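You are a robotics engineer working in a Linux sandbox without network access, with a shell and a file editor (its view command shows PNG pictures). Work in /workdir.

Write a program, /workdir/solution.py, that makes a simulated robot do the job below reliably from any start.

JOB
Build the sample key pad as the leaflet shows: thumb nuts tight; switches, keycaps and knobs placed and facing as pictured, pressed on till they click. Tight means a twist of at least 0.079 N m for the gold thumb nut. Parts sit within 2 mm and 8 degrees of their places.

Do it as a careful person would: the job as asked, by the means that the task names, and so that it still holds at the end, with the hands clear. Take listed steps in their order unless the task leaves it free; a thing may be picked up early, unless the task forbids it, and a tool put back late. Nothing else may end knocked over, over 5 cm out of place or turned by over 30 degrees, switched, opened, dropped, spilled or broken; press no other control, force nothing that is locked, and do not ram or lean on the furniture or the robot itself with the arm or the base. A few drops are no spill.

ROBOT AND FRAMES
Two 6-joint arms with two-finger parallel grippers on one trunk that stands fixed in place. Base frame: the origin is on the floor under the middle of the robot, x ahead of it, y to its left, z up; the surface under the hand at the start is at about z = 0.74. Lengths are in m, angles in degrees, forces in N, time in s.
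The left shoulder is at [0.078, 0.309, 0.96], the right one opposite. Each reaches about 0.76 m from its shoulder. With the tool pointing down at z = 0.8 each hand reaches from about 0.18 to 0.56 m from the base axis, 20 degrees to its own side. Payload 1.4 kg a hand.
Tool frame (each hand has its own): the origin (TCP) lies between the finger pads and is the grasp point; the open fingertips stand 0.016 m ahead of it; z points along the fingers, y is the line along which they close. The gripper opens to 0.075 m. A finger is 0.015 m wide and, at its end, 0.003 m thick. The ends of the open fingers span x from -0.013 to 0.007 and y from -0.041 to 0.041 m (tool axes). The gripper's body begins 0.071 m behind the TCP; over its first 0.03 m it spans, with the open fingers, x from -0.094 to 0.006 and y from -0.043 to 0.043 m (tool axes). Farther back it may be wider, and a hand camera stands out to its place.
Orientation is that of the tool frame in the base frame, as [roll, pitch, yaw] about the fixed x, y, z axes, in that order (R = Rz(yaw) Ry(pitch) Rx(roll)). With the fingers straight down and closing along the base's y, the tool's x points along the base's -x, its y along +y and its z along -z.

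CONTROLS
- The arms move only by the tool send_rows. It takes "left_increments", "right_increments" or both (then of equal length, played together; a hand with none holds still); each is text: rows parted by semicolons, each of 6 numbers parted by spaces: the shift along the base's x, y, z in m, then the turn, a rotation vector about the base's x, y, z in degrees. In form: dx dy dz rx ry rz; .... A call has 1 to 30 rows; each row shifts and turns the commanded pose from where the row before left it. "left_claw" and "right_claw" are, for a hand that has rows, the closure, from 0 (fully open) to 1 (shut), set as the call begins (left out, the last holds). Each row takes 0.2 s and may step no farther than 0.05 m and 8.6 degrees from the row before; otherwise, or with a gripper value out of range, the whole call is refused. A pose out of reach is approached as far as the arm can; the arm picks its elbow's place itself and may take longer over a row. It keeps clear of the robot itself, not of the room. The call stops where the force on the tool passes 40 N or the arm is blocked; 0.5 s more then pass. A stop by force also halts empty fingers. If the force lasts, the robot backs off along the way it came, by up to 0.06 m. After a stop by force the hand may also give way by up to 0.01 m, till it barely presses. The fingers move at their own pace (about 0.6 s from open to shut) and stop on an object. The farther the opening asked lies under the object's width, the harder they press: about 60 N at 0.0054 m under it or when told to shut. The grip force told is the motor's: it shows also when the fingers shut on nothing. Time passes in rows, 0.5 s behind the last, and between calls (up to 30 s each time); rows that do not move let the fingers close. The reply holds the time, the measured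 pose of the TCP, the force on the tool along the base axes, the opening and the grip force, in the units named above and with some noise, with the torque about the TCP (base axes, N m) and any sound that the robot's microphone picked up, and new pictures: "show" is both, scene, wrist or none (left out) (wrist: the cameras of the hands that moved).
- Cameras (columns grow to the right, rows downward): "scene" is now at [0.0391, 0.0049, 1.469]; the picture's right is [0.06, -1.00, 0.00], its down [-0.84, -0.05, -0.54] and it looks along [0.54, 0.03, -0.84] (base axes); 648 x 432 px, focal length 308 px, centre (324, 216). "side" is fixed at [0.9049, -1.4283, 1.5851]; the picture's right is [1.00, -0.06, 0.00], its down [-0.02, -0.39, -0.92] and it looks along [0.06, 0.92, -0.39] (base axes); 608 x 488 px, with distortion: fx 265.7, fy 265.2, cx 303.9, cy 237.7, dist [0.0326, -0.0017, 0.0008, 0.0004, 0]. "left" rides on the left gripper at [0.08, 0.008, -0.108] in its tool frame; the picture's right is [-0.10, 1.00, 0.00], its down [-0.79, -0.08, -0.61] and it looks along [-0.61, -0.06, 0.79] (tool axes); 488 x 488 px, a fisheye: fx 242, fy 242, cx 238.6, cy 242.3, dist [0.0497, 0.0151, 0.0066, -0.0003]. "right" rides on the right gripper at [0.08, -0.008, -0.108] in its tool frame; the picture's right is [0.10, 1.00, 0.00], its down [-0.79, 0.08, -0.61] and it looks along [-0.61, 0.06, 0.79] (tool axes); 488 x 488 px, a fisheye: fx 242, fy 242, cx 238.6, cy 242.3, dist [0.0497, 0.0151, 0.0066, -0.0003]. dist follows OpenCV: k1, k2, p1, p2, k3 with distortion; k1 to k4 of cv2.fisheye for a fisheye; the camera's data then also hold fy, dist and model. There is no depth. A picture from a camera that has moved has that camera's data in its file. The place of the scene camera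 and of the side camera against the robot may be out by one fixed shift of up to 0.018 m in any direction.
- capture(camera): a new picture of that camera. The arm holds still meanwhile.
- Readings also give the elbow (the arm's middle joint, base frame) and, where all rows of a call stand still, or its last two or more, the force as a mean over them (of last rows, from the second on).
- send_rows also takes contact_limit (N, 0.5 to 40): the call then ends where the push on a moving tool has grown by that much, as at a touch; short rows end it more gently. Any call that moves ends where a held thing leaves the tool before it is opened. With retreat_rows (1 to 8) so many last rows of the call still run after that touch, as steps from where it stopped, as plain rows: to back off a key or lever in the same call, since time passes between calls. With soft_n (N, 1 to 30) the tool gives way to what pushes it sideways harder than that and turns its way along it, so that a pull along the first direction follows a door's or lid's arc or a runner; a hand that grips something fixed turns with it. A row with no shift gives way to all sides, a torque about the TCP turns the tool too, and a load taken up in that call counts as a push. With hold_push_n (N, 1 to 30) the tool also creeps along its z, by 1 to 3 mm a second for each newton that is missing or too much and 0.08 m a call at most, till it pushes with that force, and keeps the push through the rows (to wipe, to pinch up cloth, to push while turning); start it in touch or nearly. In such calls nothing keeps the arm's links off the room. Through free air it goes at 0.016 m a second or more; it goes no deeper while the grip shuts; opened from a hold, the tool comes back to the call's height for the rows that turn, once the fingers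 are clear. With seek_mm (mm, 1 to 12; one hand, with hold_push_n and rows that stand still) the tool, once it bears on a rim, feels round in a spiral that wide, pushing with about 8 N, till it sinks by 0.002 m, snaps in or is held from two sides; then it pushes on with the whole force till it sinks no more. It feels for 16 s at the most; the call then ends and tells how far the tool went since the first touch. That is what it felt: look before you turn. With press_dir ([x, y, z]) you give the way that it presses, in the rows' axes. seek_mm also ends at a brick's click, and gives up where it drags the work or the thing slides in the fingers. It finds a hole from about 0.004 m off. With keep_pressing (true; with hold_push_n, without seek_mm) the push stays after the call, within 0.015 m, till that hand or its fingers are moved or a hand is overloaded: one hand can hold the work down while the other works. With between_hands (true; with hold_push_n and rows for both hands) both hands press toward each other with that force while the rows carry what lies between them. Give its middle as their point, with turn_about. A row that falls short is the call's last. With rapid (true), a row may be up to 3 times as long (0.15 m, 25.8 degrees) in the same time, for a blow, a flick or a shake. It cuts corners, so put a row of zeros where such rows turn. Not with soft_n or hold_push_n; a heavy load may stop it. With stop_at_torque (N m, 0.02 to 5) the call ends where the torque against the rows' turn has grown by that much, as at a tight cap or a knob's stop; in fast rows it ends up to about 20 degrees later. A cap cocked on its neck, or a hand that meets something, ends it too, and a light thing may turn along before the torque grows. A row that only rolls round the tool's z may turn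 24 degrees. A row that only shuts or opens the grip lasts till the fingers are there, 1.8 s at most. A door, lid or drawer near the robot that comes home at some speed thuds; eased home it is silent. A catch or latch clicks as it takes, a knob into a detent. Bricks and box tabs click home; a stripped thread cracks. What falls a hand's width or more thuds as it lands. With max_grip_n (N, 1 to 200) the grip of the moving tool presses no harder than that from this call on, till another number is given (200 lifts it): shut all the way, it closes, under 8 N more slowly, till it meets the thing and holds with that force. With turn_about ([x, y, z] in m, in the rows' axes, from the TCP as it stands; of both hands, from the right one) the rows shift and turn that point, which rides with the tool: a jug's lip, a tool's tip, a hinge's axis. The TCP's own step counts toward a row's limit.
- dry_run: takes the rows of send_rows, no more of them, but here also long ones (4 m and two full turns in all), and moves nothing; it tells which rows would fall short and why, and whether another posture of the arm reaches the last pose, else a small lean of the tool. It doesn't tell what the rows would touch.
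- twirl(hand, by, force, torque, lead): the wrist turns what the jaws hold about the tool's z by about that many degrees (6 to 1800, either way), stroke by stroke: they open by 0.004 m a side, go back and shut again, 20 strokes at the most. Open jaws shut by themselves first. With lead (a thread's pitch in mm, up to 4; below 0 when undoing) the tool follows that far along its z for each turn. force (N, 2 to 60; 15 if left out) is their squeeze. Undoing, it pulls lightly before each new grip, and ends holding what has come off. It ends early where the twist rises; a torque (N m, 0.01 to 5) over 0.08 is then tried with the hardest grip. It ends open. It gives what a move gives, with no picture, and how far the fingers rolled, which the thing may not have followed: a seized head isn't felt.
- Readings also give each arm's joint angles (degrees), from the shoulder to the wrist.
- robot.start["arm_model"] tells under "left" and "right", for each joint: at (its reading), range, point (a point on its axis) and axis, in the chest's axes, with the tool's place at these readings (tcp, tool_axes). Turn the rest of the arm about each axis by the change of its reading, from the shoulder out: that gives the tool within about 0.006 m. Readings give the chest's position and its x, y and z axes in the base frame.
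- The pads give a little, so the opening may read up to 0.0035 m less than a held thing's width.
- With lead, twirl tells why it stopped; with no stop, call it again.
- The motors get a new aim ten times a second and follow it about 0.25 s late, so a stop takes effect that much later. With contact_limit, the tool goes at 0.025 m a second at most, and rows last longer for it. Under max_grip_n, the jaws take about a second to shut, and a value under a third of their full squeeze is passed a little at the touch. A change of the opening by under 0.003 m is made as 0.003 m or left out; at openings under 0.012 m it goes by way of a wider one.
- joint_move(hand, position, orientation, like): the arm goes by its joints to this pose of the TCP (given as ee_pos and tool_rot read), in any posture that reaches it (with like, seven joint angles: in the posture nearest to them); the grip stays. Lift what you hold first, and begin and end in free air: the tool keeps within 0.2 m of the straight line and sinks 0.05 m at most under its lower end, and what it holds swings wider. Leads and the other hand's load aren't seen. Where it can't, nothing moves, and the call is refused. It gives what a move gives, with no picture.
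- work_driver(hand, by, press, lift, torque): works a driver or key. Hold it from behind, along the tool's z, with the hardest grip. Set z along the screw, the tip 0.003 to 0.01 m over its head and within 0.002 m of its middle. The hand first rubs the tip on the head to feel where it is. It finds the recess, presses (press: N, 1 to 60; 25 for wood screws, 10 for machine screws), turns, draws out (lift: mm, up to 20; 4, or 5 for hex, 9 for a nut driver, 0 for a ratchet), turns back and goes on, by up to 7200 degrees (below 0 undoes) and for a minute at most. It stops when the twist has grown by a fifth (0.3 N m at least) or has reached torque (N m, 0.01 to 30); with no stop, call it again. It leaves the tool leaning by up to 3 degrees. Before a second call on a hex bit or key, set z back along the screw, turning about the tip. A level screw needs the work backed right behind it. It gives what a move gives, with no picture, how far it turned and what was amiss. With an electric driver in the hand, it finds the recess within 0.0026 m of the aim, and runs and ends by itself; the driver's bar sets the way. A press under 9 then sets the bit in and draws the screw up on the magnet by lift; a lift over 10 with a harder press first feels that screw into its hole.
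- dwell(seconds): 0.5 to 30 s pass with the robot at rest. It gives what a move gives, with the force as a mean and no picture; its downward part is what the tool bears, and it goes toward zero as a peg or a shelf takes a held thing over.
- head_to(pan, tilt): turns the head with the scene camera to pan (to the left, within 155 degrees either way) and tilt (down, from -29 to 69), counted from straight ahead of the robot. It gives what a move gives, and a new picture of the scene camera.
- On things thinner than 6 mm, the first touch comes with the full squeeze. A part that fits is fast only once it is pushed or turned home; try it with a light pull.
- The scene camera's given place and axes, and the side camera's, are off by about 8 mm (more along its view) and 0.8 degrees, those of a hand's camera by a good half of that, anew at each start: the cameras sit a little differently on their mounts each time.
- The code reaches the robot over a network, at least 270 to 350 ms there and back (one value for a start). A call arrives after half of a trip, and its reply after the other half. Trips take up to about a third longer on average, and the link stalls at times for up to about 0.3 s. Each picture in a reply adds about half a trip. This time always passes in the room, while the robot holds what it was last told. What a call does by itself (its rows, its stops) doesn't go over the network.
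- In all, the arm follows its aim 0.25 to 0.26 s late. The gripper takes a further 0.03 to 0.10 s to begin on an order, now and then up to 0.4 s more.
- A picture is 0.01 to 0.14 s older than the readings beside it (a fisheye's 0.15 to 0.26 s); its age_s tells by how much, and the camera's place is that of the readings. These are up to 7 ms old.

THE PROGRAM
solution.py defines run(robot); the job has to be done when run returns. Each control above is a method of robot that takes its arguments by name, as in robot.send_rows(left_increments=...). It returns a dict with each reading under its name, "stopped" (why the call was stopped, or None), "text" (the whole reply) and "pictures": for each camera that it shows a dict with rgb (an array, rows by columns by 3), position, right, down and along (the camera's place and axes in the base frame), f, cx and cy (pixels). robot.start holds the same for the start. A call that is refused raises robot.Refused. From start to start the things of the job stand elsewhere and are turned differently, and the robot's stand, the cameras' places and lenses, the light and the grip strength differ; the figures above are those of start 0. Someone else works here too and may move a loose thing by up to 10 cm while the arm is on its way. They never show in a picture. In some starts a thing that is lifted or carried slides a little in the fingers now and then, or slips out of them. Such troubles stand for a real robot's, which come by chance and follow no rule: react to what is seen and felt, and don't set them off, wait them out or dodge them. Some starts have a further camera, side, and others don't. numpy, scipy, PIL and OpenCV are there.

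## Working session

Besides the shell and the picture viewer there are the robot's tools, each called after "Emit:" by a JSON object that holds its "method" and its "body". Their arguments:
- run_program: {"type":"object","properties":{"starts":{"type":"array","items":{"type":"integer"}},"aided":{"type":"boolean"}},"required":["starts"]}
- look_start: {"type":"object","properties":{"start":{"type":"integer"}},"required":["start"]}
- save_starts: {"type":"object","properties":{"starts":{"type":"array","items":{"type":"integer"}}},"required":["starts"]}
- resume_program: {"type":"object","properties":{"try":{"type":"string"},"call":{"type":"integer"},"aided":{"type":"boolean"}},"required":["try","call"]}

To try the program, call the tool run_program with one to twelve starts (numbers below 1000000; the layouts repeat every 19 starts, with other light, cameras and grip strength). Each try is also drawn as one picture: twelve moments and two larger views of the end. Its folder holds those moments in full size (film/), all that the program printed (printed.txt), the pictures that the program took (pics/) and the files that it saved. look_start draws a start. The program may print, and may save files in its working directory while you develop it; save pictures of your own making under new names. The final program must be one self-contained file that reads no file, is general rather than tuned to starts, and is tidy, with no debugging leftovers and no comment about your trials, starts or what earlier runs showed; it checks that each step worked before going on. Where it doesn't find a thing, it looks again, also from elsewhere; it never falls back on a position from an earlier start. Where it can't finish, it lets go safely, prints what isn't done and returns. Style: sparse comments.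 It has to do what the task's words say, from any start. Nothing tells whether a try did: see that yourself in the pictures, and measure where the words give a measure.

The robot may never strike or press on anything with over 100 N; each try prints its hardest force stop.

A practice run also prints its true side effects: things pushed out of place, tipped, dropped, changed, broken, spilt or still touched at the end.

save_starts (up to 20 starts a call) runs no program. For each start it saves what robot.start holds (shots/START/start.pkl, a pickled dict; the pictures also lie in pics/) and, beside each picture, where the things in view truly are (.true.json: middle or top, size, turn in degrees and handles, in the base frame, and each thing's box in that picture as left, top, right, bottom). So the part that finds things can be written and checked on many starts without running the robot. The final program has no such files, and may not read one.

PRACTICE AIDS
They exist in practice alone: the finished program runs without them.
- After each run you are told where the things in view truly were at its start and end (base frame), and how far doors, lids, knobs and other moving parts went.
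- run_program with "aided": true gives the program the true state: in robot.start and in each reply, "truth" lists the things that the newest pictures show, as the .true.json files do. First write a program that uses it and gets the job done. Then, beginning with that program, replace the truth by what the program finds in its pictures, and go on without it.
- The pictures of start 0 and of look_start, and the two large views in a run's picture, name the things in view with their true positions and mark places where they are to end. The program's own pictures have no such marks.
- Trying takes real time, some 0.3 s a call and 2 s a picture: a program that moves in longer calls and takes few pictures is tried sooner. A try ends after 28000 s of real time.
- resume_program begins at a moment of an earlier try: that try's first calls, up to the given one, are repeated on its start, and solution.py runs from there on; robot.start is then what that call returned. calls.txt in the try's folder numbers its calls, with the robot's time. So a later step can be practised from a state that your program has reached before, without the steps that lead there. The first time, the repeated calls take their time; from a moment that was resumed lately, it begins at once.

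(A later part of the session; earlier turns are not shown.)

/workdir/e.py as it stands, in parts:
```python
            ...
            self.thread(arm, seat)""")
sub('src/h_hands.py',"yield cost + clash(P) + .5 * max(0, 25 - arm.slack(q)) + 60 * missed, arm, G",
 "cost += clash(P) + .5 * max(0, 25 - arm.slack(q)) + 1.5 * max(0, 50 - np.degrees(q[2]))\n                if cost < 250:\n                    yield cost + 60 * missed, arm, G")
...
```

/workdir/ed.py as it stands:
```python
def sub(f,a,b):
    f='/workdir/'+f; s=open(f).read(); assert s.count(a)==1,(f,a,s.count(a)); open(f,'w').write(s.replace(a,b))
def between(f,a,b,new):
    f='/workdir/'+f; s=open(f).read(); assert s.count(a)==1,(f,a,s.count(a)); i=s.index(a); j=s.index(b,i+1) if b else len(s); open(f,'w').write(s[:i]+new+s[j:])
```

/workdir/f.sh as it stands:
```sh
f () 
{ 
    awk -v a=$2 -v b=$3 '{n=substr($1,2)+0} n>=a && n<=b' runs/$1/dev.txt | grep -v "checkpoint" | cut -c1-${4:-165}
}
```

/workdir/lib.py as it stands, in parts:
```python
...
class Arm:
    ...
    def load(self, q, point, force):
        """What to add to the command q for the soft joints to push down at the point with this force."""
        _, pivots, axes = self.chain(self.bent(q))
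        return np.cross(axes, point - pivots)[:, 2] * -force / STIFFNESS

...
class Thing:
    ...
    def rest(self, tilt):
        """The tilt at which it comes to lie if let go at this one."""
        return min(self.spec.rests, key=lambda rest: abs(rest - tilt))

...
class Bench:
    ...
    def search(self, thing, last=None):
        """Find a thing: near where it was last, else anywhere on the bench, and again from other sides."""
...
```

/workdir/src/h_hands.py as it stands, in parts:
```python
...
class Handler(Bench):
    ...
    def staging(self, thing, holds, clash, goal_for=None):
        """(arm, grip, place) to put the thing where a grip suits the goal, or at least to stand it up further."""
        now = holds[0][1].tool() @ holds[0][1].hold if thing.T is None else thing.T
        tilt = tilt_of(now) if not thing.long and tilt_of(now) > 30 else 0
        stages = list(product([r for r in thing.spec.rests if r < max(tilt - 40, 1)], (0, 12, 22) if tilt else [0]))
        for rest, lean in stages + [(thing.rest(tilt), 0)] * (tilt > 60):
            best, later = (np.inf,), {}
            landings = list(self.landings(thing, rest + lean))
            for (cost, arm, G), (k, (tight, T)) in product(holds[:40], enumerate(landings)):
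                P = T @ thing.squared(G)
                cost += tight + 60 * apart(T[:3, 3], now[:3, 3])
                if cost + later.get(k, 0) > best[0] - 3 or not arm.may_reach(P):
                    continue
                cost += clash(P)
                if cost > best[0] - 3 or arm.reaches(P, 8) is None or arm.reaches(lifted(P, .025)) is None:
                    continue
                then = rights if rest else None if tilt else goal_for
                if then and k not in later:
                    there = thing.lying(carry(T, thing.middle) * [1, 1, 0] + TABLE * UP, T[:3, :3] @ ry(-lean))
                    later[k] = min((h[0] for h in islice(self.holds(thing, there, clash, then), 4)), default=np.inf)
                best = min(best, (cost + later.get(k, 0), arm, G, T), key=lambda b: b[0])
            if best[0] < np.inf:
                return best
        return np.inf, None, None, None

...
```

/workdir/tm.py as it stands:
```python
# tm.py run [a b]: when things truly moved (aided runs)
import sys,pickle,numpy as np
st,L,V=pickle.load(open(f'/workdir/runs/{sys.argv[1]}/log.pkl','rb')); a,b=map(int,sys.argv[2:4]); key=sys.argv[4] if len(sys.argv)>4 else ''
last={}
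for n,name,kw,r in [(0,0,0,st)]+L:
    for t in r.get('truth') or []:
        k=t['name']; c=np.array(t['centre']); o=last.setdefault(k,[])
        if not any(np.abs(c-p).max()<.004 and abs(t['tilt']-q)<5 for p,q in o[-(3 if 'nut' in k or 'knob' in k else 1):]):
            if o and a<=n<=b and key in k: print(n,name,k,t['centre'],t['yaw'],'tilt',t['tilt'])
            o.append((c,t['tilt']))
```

```bash
cd /workdir; export OMP_NUM_THREADS=1 OPENBLAS_NUM_THREADS=1; . ./f.sh; python3 - <<'EOF'
from ed import *
sub('src/h_hands.py',"stages + [(thing.rest(tilt), 0)] * (tilt > 60):","stages + ([(thing.rest(tilt), 0)] if tilt > 60 else []):")
EOF
f 046_start79 232 263 190 | grep -v "held q\|    pad "; echo; f 046_start86 392 432 170 | grep -v "    pad "; python3 tm.py 046_start86 390 440 green
```

```text
[233 480s]   sight  layer [-0.1 -0.1  0.1] part [ 0.3  1.2 19.3  0.2  0.1 -0. ]
[234 484s]   peck aim [-3.2 -3.2  0. ] landed [-3.7 -2.5 -0.2] over rim -1.0 Fz 7.2
[235 484s]   sight T layer [-0.1 -0.1  0.2] part [-3.9 -2.8  7.2 -0.2  0.5 -0.2]
[236 488s]   peck aim [ 0.1 -0.2  0. ] landed [-0.2  2.3 -0.1] over rim -0.5 Fz 9.3
[237 488s]   sight T layer [-0.3 -0.1  0.1] part [ 0.2  2.   6.7  0.6  0.9 -0. ]
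[238 492s]   peck aim [ 0.2 -1.4  0. ] landed [-0.6 -0.5 -0.4] over rim -3.2 Fz 5.5
[239 499s]   spin 0 -214 lag 0.3 Tz 0.01 w 13.0 at [ 4.  -6.1  0.4]
[243 510s]   spin -6 -214 lag 0.6 Tz 0.02 w 13.7 at [ 1.8 -5.8 -0.6]
[245 518s]   spin -6 -214 lag 0.4 Tz 0.05 w 13.2 at [ 1.2 -5.  -0.3]
[247 526s]   spin -6 -214 lag 0.5 Tz 0.01 w 13.2 at [ 1.5 -4.9 -0.2]
[249 534s]   spin -6 -214 lag 0.4 Tz 0.03 w 13.2 at [ 1.3 -5.  -2.1]
[251 542s]   spin -6 -214 lag 0.3 Tz 0.0 w 13.2 at [ 1.9 -4.8 -0.5]
[253 551s]   spin -6 -214 lag 0.7 Tz 0.02 w 13.2 at [ 1.4 -4.6 -1.9]
[255 559s]   spin -6 -214 lag 0.4 Tz 0.03 w 13.4 at [ 1.9 -6.2 -0.2]
[257 567s]   spin -6 -214 lag 0.2 Tz 0.01 w 13.2 at [ 1.5 -4.7 -1.8]
[259 575s]   spin -6 -214 lag 0.3 Tz 0.01 w 13.2 at [ 1.6 -5.1 -0.7]
[261 583s]    >> send_rows stopped in row 19 (right hand): the held thing left the tool; the commanded pose is now the measured one
[262 584s]   spin -6 -214 lag -0.0 Tz 0.02 w 0.5 at [  6.9 -13.9  -2.2]
[262 584s]   STUCK the nut does not draw tight
[262 584s]   SEARCH gold nut

[393 877s]     held q ['0.62', '0.63'] [ 0.1  0.   0.2  0.3 -0.4 -1.3]
[393 877s]   sight  layer [-0.1  0.   0. ] part [-1.1 -0.1 17.1  0.5  0.4 -0.8]
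[394 881s]   peck aim [0. 5. 0.] landed [ 0.5  3.1 -0.2] over rim 5.8 Fz 8.4
[395 881s]     held q ['0.66', '0.69'] [ 0.  -0.1  0.2 -0.1  0.1  0.4]
[395 881s]   sight T layer [ 4.1 -0.4  0. ] part [-4.8  4.5  3.3 -1.1 -0.3 -0.1]
[396 885s]   peck aim [-0.2  0.5  0. ] landed [-0.5  0.6 -0.1] over rim -5.6 Fz 3.6
[397 887s]   press 10 Fz 12.1 moved [-1.3 -0.7 -1.5]
[398 889s]   press 18 Fz 19.0 moved [-1.  -0.7 -1.2]
[399 892s]   press 24 Fz 25.6 moved [-0.5  0.4 -1.4]
[400 894s]   press 5 Fz 7.1 moved [1.5 0.1 3.4]
[401 894s]     held q ['0.60', '0.66'] [ 0.1 -0.1 -0.  -0.   0.1  0. ]
[401 894s]   sight T layer [ 4.4 -0.8 -0. ] part [-1.   1.  -3.   0.2  0.5 -0.1]
[408 906s]    >> send_rows stopped in row 6 (left hand): the force on the tool passed its limit at 40 N (the readings are from after the stop); the commanded pose is now 
[409 907s]   press 18 Fz -0.2 moved [-21.7   0.4 -19.7]
[414 917s]   press 18 Fz 18.7 moved [-2.6  0.1 -6. ]
[415 919s]   press 24 Fz 25.6 moved [-1.3 -0.7 -1.4]
[416 921s]   press 29 Fz 29.0 moved [-1.3  1.7 -2.7]
[417 923s]    >> send_rows stopped in row 6 (left hand): the arm was blocked (hand on something outside); the commanded pose is now the measured one
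[418 924s]   press 33 Fz 0.3 moved [0.4 3.9 6.2]
[423 933s]   press 18 Fz 17.1 moved [-1.2 -1.3 -5.6]
[424 935s]   press 24 Fz 25.2 moved [-1.3  1.4 -2.3]
[425 937s]   press 29 Fz 28.9 moved [-1.1  1.  -3.8]
[426 940s]    >> send_rows stopped in row 6 (left hand): the arm was blocked (hand on something outside); the commanded pose is now the measured one
[427 941s]   press 33 Fz -0.1 moved [1.  3.4 8.6]
[429 942s]   checked green cap False q 0.40 [-1.3 -2.4  0.6  1.  -1.2 -0.3] [([0.5, -0.03, 0.745], 55.0, 180)] [([0.367, 0.005, 0.755], 90.0, 0)]
[429 942s] === STEP cap orange -19.9
[429 942s] plan orange cap tilt 0 right at [ 434. -227.  757.] swing -76 tilt 0 clash 0 direct
[432 954s]   confirm orange cap True pics 1 q 0.76 moved [1.7 0.3 0.  0.  0.  0.3]
390 send_rows green play keycap [0.307, -0.061, 0.764] -168.0 tilt 0
392 send_rows green play keycap [0.366, -0.036, 0.792] 90.0 tilt 0
394 send_rows green play keycap [0.362, -0.036, 0.785] 90.0 tilt 2
396 send_rows green play keycap [0.366, -0.031, 0.778] 90.0 tilt 1
403 send_rows green play keycap [0.365, -0.028, 0.777] 92.0 tilt 17
408 send_rows green play keycap [0.39, -0.023, 0.772] 91.0 tilt 175
409 joint_move green play keycap [0.5, -0.03, 0.745] 55.0 tilt 180
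```

```bash
cd /workdir; export OMP_NUM_THREADS=1 OPENBLAS_NUM_THREADS=1; . ./f.sh; grep -h "checked.*False" runs/04[36]_*/dev.txt | grep -v "nut\|board\|plate" | cut -c1-150; grep -l "checked .* \(cap\|knob\|switch\) False" runs/04[36]_*/dev.txt; python3 - <<'EOF'
import glob,re,numpy as np
H={}
for d in sorted(glob.glob('runs/046_*'))+sorted(glob.glob('runs/043_*')):
    kind=None;first=False
    for l in open(d+'/dev.txt'):
        if 'STEP' in l: kind=l.split('STEP ')[1].split()[0]
        if '  sight  layer' in l: first=True
        if ' peck ' in l and first:
            first=False; H.setdefault((d[5:8],kind),[]).append(float(re.search(r'over rim (\S+)',l).group(1)))
for k,v in sorted(H.items()): print(k,len(v),np.sort(v)[[0,1,2,len(v)//4,len(v)//2,3*len(v)//4,-3,-2,-1]])
EOF
f 046_start87 425 470 130 | grep -v "    pad \|held q\|try q"; f 046_start84 280 292 130 | grep -v "    pad \|held q\|try q"
```

```text
[429 942s]   checked green cap False q 0.40 [-1.3 -2.4  0.6  1.  -1.2 -0.3] [([0.5, -0.03, 0.745], 55.0, 180)] [([0.367, 0.005, 0.755], 90.0, 0)]
[464 971s]   checked green cap False q 0.45 [ 1.5 -0.6 -2.  -1.8  0.1  0.1] [([0.341, -0.024, 0.776], 94.0, 30)] [([0.338, 0.01, 0.755], 94.0, 0)]
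runs/046_start86/dev.txt
runs/046_start87/dev.txt
('043', 'board') 9 [-6.3 -6.2 -5.8 -5.8 -1.6 -0.8 -0.8 -0.4 -0.3]
('043', 'cap') 22 [-4.  -3.  -2.3 -1.3 -0.1  0.4  1.   1.   1.8]
('043', 'knob') 10 [-2.9 -2.4 -0.9 -0.9 -0.5  0.   0.   0.2  1.1]
('043', 'nut') 25 [-8.6 -2.5 -2.2 -1.4 -0.6  0.6  1.4  2.4  3.3]
('043', 'plate') 8 [-7.9 -6.7 -6.2 -6.2 -0.9 -0.8 -0.9 -0.8 -0.4]
('043', 'switch') 32 [-4.4 -2.7 -2.6 -1.5  0.4  0.9  1.8  1.9  1.9]
('046', 'board') 12 [-7.5 -7.3 -7.  -6.2 -5.8 -4.8 -4.8 -3.  -0.8]
('046', 'cap') 32 [-2.5 -1.6 -0.7 -0.1  0.3  1.   1.3  1.4  5.8]
('046', 'knob') 16 [-8.7 -7.6 -1.7 -1.1 -0.3  0.1  0.2  0.3  1.1]
('046', 'nut') 23 [-1.9 -1.9 -1.7 -1.1 -0.5 -0.2  0.2  0.8  1. ]
('046', 'plate') 13 [-7.6 -7.1 -6.7 -6.4 -5.1 -1.1 -1.1 -0.8 -0.7]
('046', 'switch') 37 [-2.8 -1.3 -1.2 -0.6 -0.3 -0.   0.5  0.7  1. ]
[426 902s]   sight  layer [-0.1  0.2 -0.1] part [-0.9  0.  16.7  0.7  0.4  0.7]
[427 906s]   peck aim [0. 5. 0.] landed [ 1.1  6.7 -0.2] over rim 0.3 Fz 7.6
[428 906s]   sight T layer [0.2 0.1 0. ] part [ 0.2  7.9  3.6  0.1 -0.2 -0.1]
[429 910s]   peck aim [-0.3 -0.5  0. ] landed [-2.2 -0.3  0. ] over rim 6.6 Fz 8.5
[430 910s]   sight T layer [ 4.6 -0.6  0. ] part [-6.6  0.5  3.3 -0.2  0.3 -0.3]
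[431 914s]   peck aim [ 0.7 -0.4  0. ] landed [-0.7 -0.5  0. ] over rim -6.0 Fz 4.6
[432 916s]   press 10 Fz 10.9 moved [-1.7 -0.6 -1.6]
[433 918s]   press 18 Fz 20.4 moved [-0.6 -0.8 -1.3]
[434 920s]   press 24 Fz 25.8 moved [-1.6  0.1 -1.9]
[435 922s]   press 5 Fz 6.9 moved [ 1.5 -0.4  4. ]
[436 922s]   sight T layer [ 5.1 -0.7  0. ] part [-1.3 -0.4 -3.4 -0.2  0.2  0.3]
[443 933s]   press 18 Fz 18.9 moved [-1.  -0.  -2.7]
[444 935s]   press 24 Fz 24.3 moved [-0.9 -0.4 -1.2]
[445 937s]   press 29 Fz 29.9 moved [-1.3  1.5 -2.7]
[446 939s]   press 33 Fz 33.0 moved [-1.5  1.  -4.1]
[451 948s]   press 18 Fz 18.3 moved [-1.5 -0.3 -2.7]
[452 950s]   press 24 Fz 24.5 moved [-0.2  0.  -1.1]
[453 952s]   press 29 Fz 30.0 moved [-1.8  1.2 -2.8]
[454 954s]   press 33 Fz 34.1 moved [-1.3  0.6 -4. ]
[459 963s]   press 18 Fz 20.2 moved [-1.4 -0.8 -2.7]
[460 965s]   press 24 Fz 24.9 moved [-0.5  0.4 -1.5]
[461 967s]   press 29 Fz 29.5 moved [-1.5  0.8 -2.1]
[462 969s]   press 33 Fz 33.2 moved [-1.6  0.9 -4.4]
[464 971s]   checked green cap False q 0.45 [ 1.5 -0.6 -2.  -1.8  0.1  0.1] [([0.341, -0.024, 0.776], 94.0, 30)] [([0.338, 0.01, 0
[464 971s] === STEP cap orange -19.9
[464 971s] plan orange cap tilt 0 right at [553. -94. 758.] swing -17 tilt 29 clash 0 via right at [ 484. -152.  758.] swing -19 t
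[467 983s]   confirm orange cap True pics 1 q 0.89 moved [-2.6  1.2 -0.1  0.   0.2  0.2]
[283 612s]   sight  layer [-0. -0. -0.] part [-3.5  3.2 10.9 -0.7  1.   2.4]
[284 617s]   peck aim [ 0. -4.  0.] landed [ 0.9 -5.6 -0.1] over rim -0.0 Fz 6.7
[285 617s]   sight T layer [-0.6 -0.  -0.2] part [ 2.9 -6.9  4.8 -0.4 -0.6 -0. ]
[286 621s]   peck aim [-0.3  0.4  0. ] landed [ 0.3  0.5 -0.2] over rim -2.6 Fz 4.6
[287 623s]   press 10 Fz 10.1 moved [-1.5 -0.5 -1.6]
[288 625s]    >> send_rows heard: snap
[288 625s]   press 18 Fz 19.6 moved [-1.5 -1.1 -2.2]
[289 626s]    >> send_rows heard: pop
```

```bash
cd /workdir; export OMP_NUM_THREADS=1 OPENBLAS_NUM_THREADS=1; . ./f.sh; f 046_start84 287 302 130 | grep -v "    pad \|held q\|try q"; python3 - <<'EOF'
import pickle,numpy as np
st,L,V=pickle.load(open('runs/046_start84/log.pkl','rb'))
for n,name,kw,r in L:
    if 287<=n<=292: print(n,name,{k:(v if len(str(v))<200 else str(v)[:200]) for k,v in kw.items()},[r.get(s+k) for s in('left_','right_') for k in('ee_pos','ft_force','width')],[(t['centre'],t['tilt']) for t in r.get('truth',[]) if 'red key' in t['name']])
st,L,V=pickle.load(open('runs/046_start79/log.pkl','rb'))
for n,name,kw,r in L:
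    if 257<=n<=262: print(n,name,[r.get(s+k) for s in('right_',) for k in('ee_pos','ft_force','width','grip_force')],[(t['centre'],t['yaw'],t['tilt']) for t in r.get('truth',[]) if 'gold' in t['name']])
EOF
grep -c "pop" runs/04[36]*/dev.txt | grep -v ":0"; f 046_start94 240 290 150 | grep -v "    pad \|held q\|try q" | cut -c1-170 | head -30; python3 tm.py 046_start94 240 290 nut
```

```text
[287 623s]   press 10 Fz 10.1 moved [-1.5 -0.5 -1.6]
[288 625s]    >> send_rows heard: snap
[288 625s]   press 18 Fz 19.6 moved [-1.5 -1.1 -2.2]
[289 626s]    >> send_rows heard: pop
[295 636s]    >> send_rows heard: snap
[295 636s]   press 18 Fz 18.7 moved [-1.3 -0.4 -3.9]
[296 638s]   checked red switch True [([0.327, -0.06, 0.766], 177.0, 0)] [([0.33, -0.002, 0.755], 88.0, 0)]
[296 638s] === STEP switch brown -38.95
[296 638s] plan brown switch tilt 0 left at [410. 341. 761.] swing 16 tilt 0 clash 0 direct
[298 644s]   confirm brown switch True pics 1 q 0.52 moved [ 0.5  1.1  0.2  0.1 -0.   0.9]
[302 651s]   grip miss [ 0.  -0.3 -0.7] q 0.48 floor 0.2 tip 6.3
287 send_rows {'left_increments': '-0.0025 0.0016 -0.0051 0.3600 0.5300 -0.0200;-0.0025 0.0016 -0.0051 0.3700 0.5300 -0.0200;-0.0025 0.0017 -0.0051 0.3700 0.5200 -0.0200;-0.0026 0.0017 -0.0050 0.3700 0.5300 -0.0200;0.0000 0.0000 0.0000'} [[0.3183, -0.0799, 0.7822], [-0.4, 0.4, 10.1], 0.0144, [0.253, -0.4295, 0.9752], [-0.7, -0.1, 0.1], 0.0749] [([0.327, -0.06, 0.767], 2)]
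288 send_rows {'left_increments': '-0.0023 0.0015 -0.0061 0.2500 0.6000 -0.0100;-0.0024 0.0016 -0.0060 0.2500 0.5900 -0.0000;-0.0024 0.0016 -0.0060 0.2600 0.5900 -0.0000;-0.0025 0.0017 -0.0059 0.2500 0.6000 0.0000;-0.0000 -0.0000 -0.00'} [[0.3168, -0.081, 0.78], [1.3, -1.3, 19.6], 0.0144, [0.253, -0.4295, 0.9752], [-0.8, 0.8, -0.9], 0.0749] [([0.327, -0.06, 0.766], 2)]
289 send_rows {'left_increments': '0.0088 -0.0090 0.0275 -1.7500 -2.3600 -0.1100;0.0089 -0.0090 0.0275 -1.7500 -2.3600 -0.1000;-0.0000 0.0000 0.0000 0.0000 -0.0000 -0.0000'} [[0.319, -0.0802, 0.7849], [-0.5, 1.0, 0.2], 0.0144, [0.253, -0.4296, 0.9752], [0.2, -0.3, 0.2], 0.0749] [([0.327, -0.061, 0.767], 2)]
290 send_rows {'max_grip_n': 200, 'left_claw': 0.6346666666666667, 'left_increments': '0.0022 0.0008 0.0049 -0.1000 -0.3300 0.1300;0.0000 -0.0000 -0.0000 0.0000 0.0000 -0.0000'} [[0.3191, -0.08, 0.7854], [1.0, -1.7, -0.1], 0.0272, [0.253, -0.4295, 0.9752], [0.2, 0.1, -0.5], 0.0749] [([0.327, -0.061, 0.767], 0)]
291 send_rows {'left_increments': '0.0016 -0.0022 0.0130 -0.6700 -0.4000 0.0100;-0.0001 0.0001 0.0065 0.0100 0.0100 0.0000;-0.0001 0.0002 0.0065 0.0000 -0.0000 0.0000;-0.0001 0.0002 0.0066 0.0100 0.0000 0.0000;-0.0000 -0.0000 -0.0000 -'} [[0.319, -0.0792, 0.8102], [0.6, 0.0, 0.3], 0.0272, [0.253, -0.4295, 0.9752], [-0.4, -0.1, 0.1], 0.0749] [([0.327, -0.061, 0.767], 0)]
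292 send_rows {'left_increments': '-0.0071 0.0028 -0.0193 1.2400 1.4700 -0.1000;-0.0000 -0.0000 -0.0000 0.0000 0.0000 -0.0000'} [[0.3166, -0.0817, 0.8065], [-0.8, 0.6, 0.1], 0.0272, [0.253, -0.4295, 0.9752], [0.5, -0.4, -0.6], 0.0749] [([0.327, -0.061, 0.767], 0)]
257 send_rows [[0.3595, -0.1025, 0.7817], [0.4, 1.4, -0.8], 0.0132, 10.3] [([0.329, 0.064, 0.77], -72.0, 0), ([0.356, -0.103, 0.771], -141.0, 0)]
258 send_rows [[0.353, -0.0984, 0.7865], [1.2, 0.9, -1.1], 0.0274, 0.0] [([0.329, 0.064, 0.77], -72.0, 0), ([0.356, -0.103, 0.771], -141.0, 0)]
259 send_rows [[0.3595, -0.1029, 0.7828], [0.4, 0.7, -0.5], 0.0132, 11.0] [([0.329, 0.064, 0.77], -72.0, 0), ([0.356, -0.104, 0.77], 9.0, 0)]
260 send_rows [[0.3534, -0.0979, 0.7856], [0.2, 0.6, 0.3], 0.0274, 0.1] [([0.329, 0.064, 0.77], -72.0, 0), ([0.356, -0.104, 0.77], 9.0, 0)]
261 send_rows [[0.3644, -0.1098, 0.7817], [2.0, -2.7, 0.1], 0.0005, 0.3] [([0.329, 0.065, 0.77], -71.0, 0), ([0.357, -0.103, 0.77], -72.0, 0)]
262 joint_move [[0.3646, -0.1116, 0.7813], [-0.2, -0.4, 1.2], 0.0005, 0.0] [([0.329, 0.065, 0.77], -71.0, 0), ([0.357, -0.103, 0.77], -72.0, 0)]
runs/046_start84/dev.txt:1
[241 517s]   spin -4 -212 lag -0.4 Tz 0.0 w 13.4 at [-4.8 -5.7 -1. ]
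[243 525s]   spin -4 -212 lag -0.3 Tz 0.02 w 13.4 at [-4.6 -6.   0.1]
[245 534s]   spin -4 -212 lag -0.4 Tz 0.06 w 13.1 at [-3.7 -4.8 -0.8]
[248 540s]   spin -4 -8 lag -1.1 Tz 0.07 w 12.8 at [-0.3  0.2  0.3]
[249 542s]   spin -8 -12 lag -0.9 Tz 0.09 w 12.8 at [-0.1  0.1  0.4]
[250 543s]   spin -12 -16 lag -1.4 Tz 0.1 w 12.8 at [ 0.  -0.3  0.3]
[251 545s]   spin -16 -20 lag -1.6 Tz 0.16 w 12.8 at [ 0.3 -0.4  0.3]
[254 549s]   checked gold nut False [([0.489, 0.076, 0.747], -26.0, 0), ([0.307, 0.092, 0.77], -81.0, 0)] [([0.322, 0.008, 0.755], -80.0, 0)]
[254 549s] === STEP nut gold 85
[254 549s] plan gold nut tilt 0 left at [495.  67. 756.] swing 90 tilt 0 clash 0 direct
[259 554s]   confirm gold nut False pics 4 q 0.00 moved [0. 0. 0. 0. 0. 0.]
[259 554s]   SEARCH gold nut
[265 566s]   found gold nut [0.43 0.13 0.75] tilt 0 [([0.427, 0.137, 0.747], -27.0, 0), ([0.307, 0.092, 0.77], -81.0, 0)]
[265 566s] plan gold nut tilt 0 left at [437. 127. 757.] swing 16 tilt 0 clash 0 direct
[267 570s]   confirm gold nut True pics 1 q 0.68 moved [-0.   0.3  0.  -0.1 -0.2 -2. ]
[269 574s]   grip miss [-1.1 -0.4  0.8] q 0.53 floor 0.1 tip 0.1
[272 578s]   grip True w 12.8 off [ 1.1  0.4 -0.5  0.   0.2  0. ]
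[273 581s]    >> send_rows stopped in row 7 (left hand): the held thing left the tool; the commanded pose is now the measured one
[274 582s]   STUCK the left arm was stopped on its way
[274 582s]   SEARCH gold nut
[280 589s]   found gold nut [0.43 0.13 0.75] tilt 89 [([0.425, 0.141, 0.747], -11.0, 90), ([0.307, 0.092, 0.77], -81.0, 0)]
[280 589s] === STEP nut gold 85
[280 589s]   ERROR Traceback (most recent call last):
[280 589s] === STEP nut gold 85
[280 589s]   ERROR Traceback (most recent call last):
[280 589s] === STEP nut gold 85
[280 589s]   ERROR Traceback (most recent call last):
[280 589s] === STEP nut gold 85
[280 589s]   ERROR Traceback (most recent call last):
[280 589s] === STEP nut gold 85
255 send_rows gold thumb nut [0.427, 0.137, 0.747] -27.0 tilt 0
271 send_rows gold thumb nut [0.426, 0.138, 0.767] -27.0 tilt 0
273 send_rows gold thumb nut [0.425, 0.141, 0.747] -11.0 tilt 90
273 send_rows gold thumb nut [0.307, 0.092, 0.77] -81.0 tilt 0
```

```bash
cd /workdir; export OMP_NUM_THREADS=1 OPENBLAS_NUM_THREADS=1; . ./f.sh; grep -n "STEP knob" runs/046_start92/dev.txt; python3 pk.py 046_start92 500 548; grep -n "STEP switch yellow" runs/046_start80/dev.txt;  python3 pk.py 046_start80 415 445
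```

```text
383:[493 1011s] === STEP knob silver 28
474:[539 1108s] === STEP knob silver 56
503  sight layer [0.2 -0.1 0. ] part [1.1 2.1 24.6 0.1 0.6 0.5]  
504  peck aim [0. 5.5 0. ] ld [-1.2 2.1 -0.1] h -8.7 Fz 2.3  TRUE -0 -0 1 yaw 240 tilt 1
505  sight T layer [5.4 -0.3 0.1] part [-5.5 0.8 11.4 -0.9 0.4 -0.6]  
506  peck aim [0.3 0.5 0. ] ld [-4.7 -0.6 -0. ] h -0.6 Fz 5.4  TRUE 1 -1 1 yaw 241 tilt 1
507  sight T layer [5.1 -0.3 0. ] part [-5. 0.2 10.8 -0.1 1.2 0.1]  
508  peck aim [1.3 0.8 0. ] ld [-4.9 0.3 -0.2] h -0.4 Fz 6.7  TRUE 1 -1 1 yaw 241 tilt 1
509  sight T layer [4.9 -0.3 0.1] part [-4.7 0.3 11.1 0. 1.2 -0.2]  
510  peck aim [2.3 0.6 0. ] ld [-4.8 0.3 -0.1] h -0.5 Fz 6.2  TRUE 1 -1 1 yaw 241 tilt 2
511  sight T layer [4.4 -0.3 0. ] part [-4.2 0.3 10.9 0. 1.3 -0.1]  
512  peck aim [3.3 0.4 0. ] ld [-3.8 -0.4 -0.2] h -0.4 Fz 5.5  TRUE 1 -1 1 yaw 241 tilt 2
513  sight T layer [4.7 -0.3 0.1] part [-4.5 0.2 11. 0. 1.5 -0.1]  
514  peck aim [4.3 0.6 0. ] ld [-4.3 0.2 0.1] h -0.4 Fz 6.0  TRUE 1 -1 1 yaw 241 tilt 2
515  sight T layer [4.9 -0.2 0.1] part [-4.8 0.3 11. -0. 1.9 0.1]  
516  peck aim [5.3 0.4 0. ] ld [-4.6 0.2 -0. ] h -0.3 Fz 6.8  TRUE 0 -1 1 yaw 241 tilt 2
517  sight T layer [5.1 -0.2 0.1] part [-5. 0.2 11.2 0.2 2. 0. ]  
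518  peck aim [6.3 0.3 0. ] ld [-3.2 1.2 -0.1] h 8.9 Fz 11.0  TRUE 2 -1 11 yaw 241 tilt 3
519  sight T layer [-0.2 0. 0.2] part [2.6 -0. 11.5 0.7 2.5 -0.4]  
520  peck aim [7.4 5.3 0. ] ld [7.4 3.3 -0.2] h 0.5 Fz 7.4  TRUE 7 2 11 yaw 241 tilt 0
521  sight T layer [-0.4 0.1 -0.1] part [8.1 3.2 11.7 -0.1 -0.2 0.1]  
522  peck aim [6.7 0.3 0. ] ld [8.1 -0.2 -0.1] h -0.0 Fz 6.9  TRUE 8 -2 11 yaw 241 tilt 0
523  sight T layer [-0.4 -0. 0.1] part [8.4 -0.5 11.6 0. -0.5 -0.1]  
524  peck aim [5.7 0.4 0. ] ld [7.5 -0.4 -0.2] h 0.5 Fz 7.8  TRUE 7 -2 11 yaw 241 tilt 0
525  sight T layer [0.1 -0.1 0. ] part [7.1 -0.9 11.9 0.1 0. -0.2]  
526  peck aim [4.7 0.5 0. ] ld [6.5 -0.9 -0.4] h 0.7 Fz 6.6  TRUE 6 -2 11 yaw 241 tilt 0
527  sight T layer [0. -0.1 0. ] part [6.5 -0.8 12. -0. -0.2 -0.3]  
528  peck aim [3.7 1. 0. ] ld [4.9 -0.6 -0.4] h 0.4 Fz 7.4  TRUE 4 -1 11 yaw 241 tilt 0
529  sight T layer [-0.1 -0. 0.1] part [5.1 -0.5 11.8 0.1 -0.1 -0.5]  
530  peck aim [2.7 1.2 0. ] ld [3.7 0. -0.2] h 0.3 Fz 6.4  TRUE 3 -1 11 yaw 241 tilt 0
531  sight T layer [0. -0. 0.] part [3.6 0.7 11.7 -0.1 -0.1 -0.1]  
532  peck aim [1.7 1.2 0. ] ld [1.2 -1.2 -0.2] h 0.4 Fz 8.9  TRUE 1 -3 11 yaw 241 tilt 1
533  sight T layer [0. 0. 0.2] part [1.2 -2. 11.8 -0.3 0.1 -0.4]  
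534  peck aim [1. 1.9 0. ] ld [-0.3 -0.3 -0.3] h -8.9 Fz 3.5  TRUE -1 -1 1 yaw 241 tilt 0
535  press 10 Fz 11.0 moved [-1.3 -0.4 -1.5]  TRUE -1 -1 1 yaw 241 tilt 0
536  >> send_rows heard: snap  
536  press 18 Fz 18.9 moved [-1.2 -1. -1.8]  TRUE -1 -1 0 yaw 241 tilt 0
539 === STEP knob silver 56  
548  sight layer [0.3 -0. 0.1] part [1.4 -0.2 22.9 0.4 0.5 1. ]  
258:[373 776s] === STEP switch yellow -0.8499999999999943
419  >> send_rows heard: snap  
419  press 18 Fz 18.9 moved [-0.9 0.5 -3.2]  TRUE -1 -0 0 yaw 270 tilt 0
420 === STEP cap white -58.0  
430  sight layer [-0.3 -0. -0.1] part [2.6 1.3 14.4 0.5 -1.3 1. ]  
431  peck aim [0. 5. 0.] ld [0.6 4.8 -0. ] h -0.1 Fz 6.2  TRUE -1 5 4 yaw 0 tilt 1
432  sight T layer [-0.1 0.1 -0. ] part [0.8 4.8 3.5 0.4 -0.3 -0.2]  
433  peck aim [-0.2 0. 0. ] ld [0.7 -0. -0.1] h -2.1 Fz 7.6  TRUE -1 -0 1 yaw 0 tilt 1
434  >> send_rows heard: snap  
434  press 10 Fz 13.5 moved [-0.4 -0.2 -1.6]  TRUE -1 -0 0 yaw 0 tilt 2
437 === STEP cap green -38.95  
```

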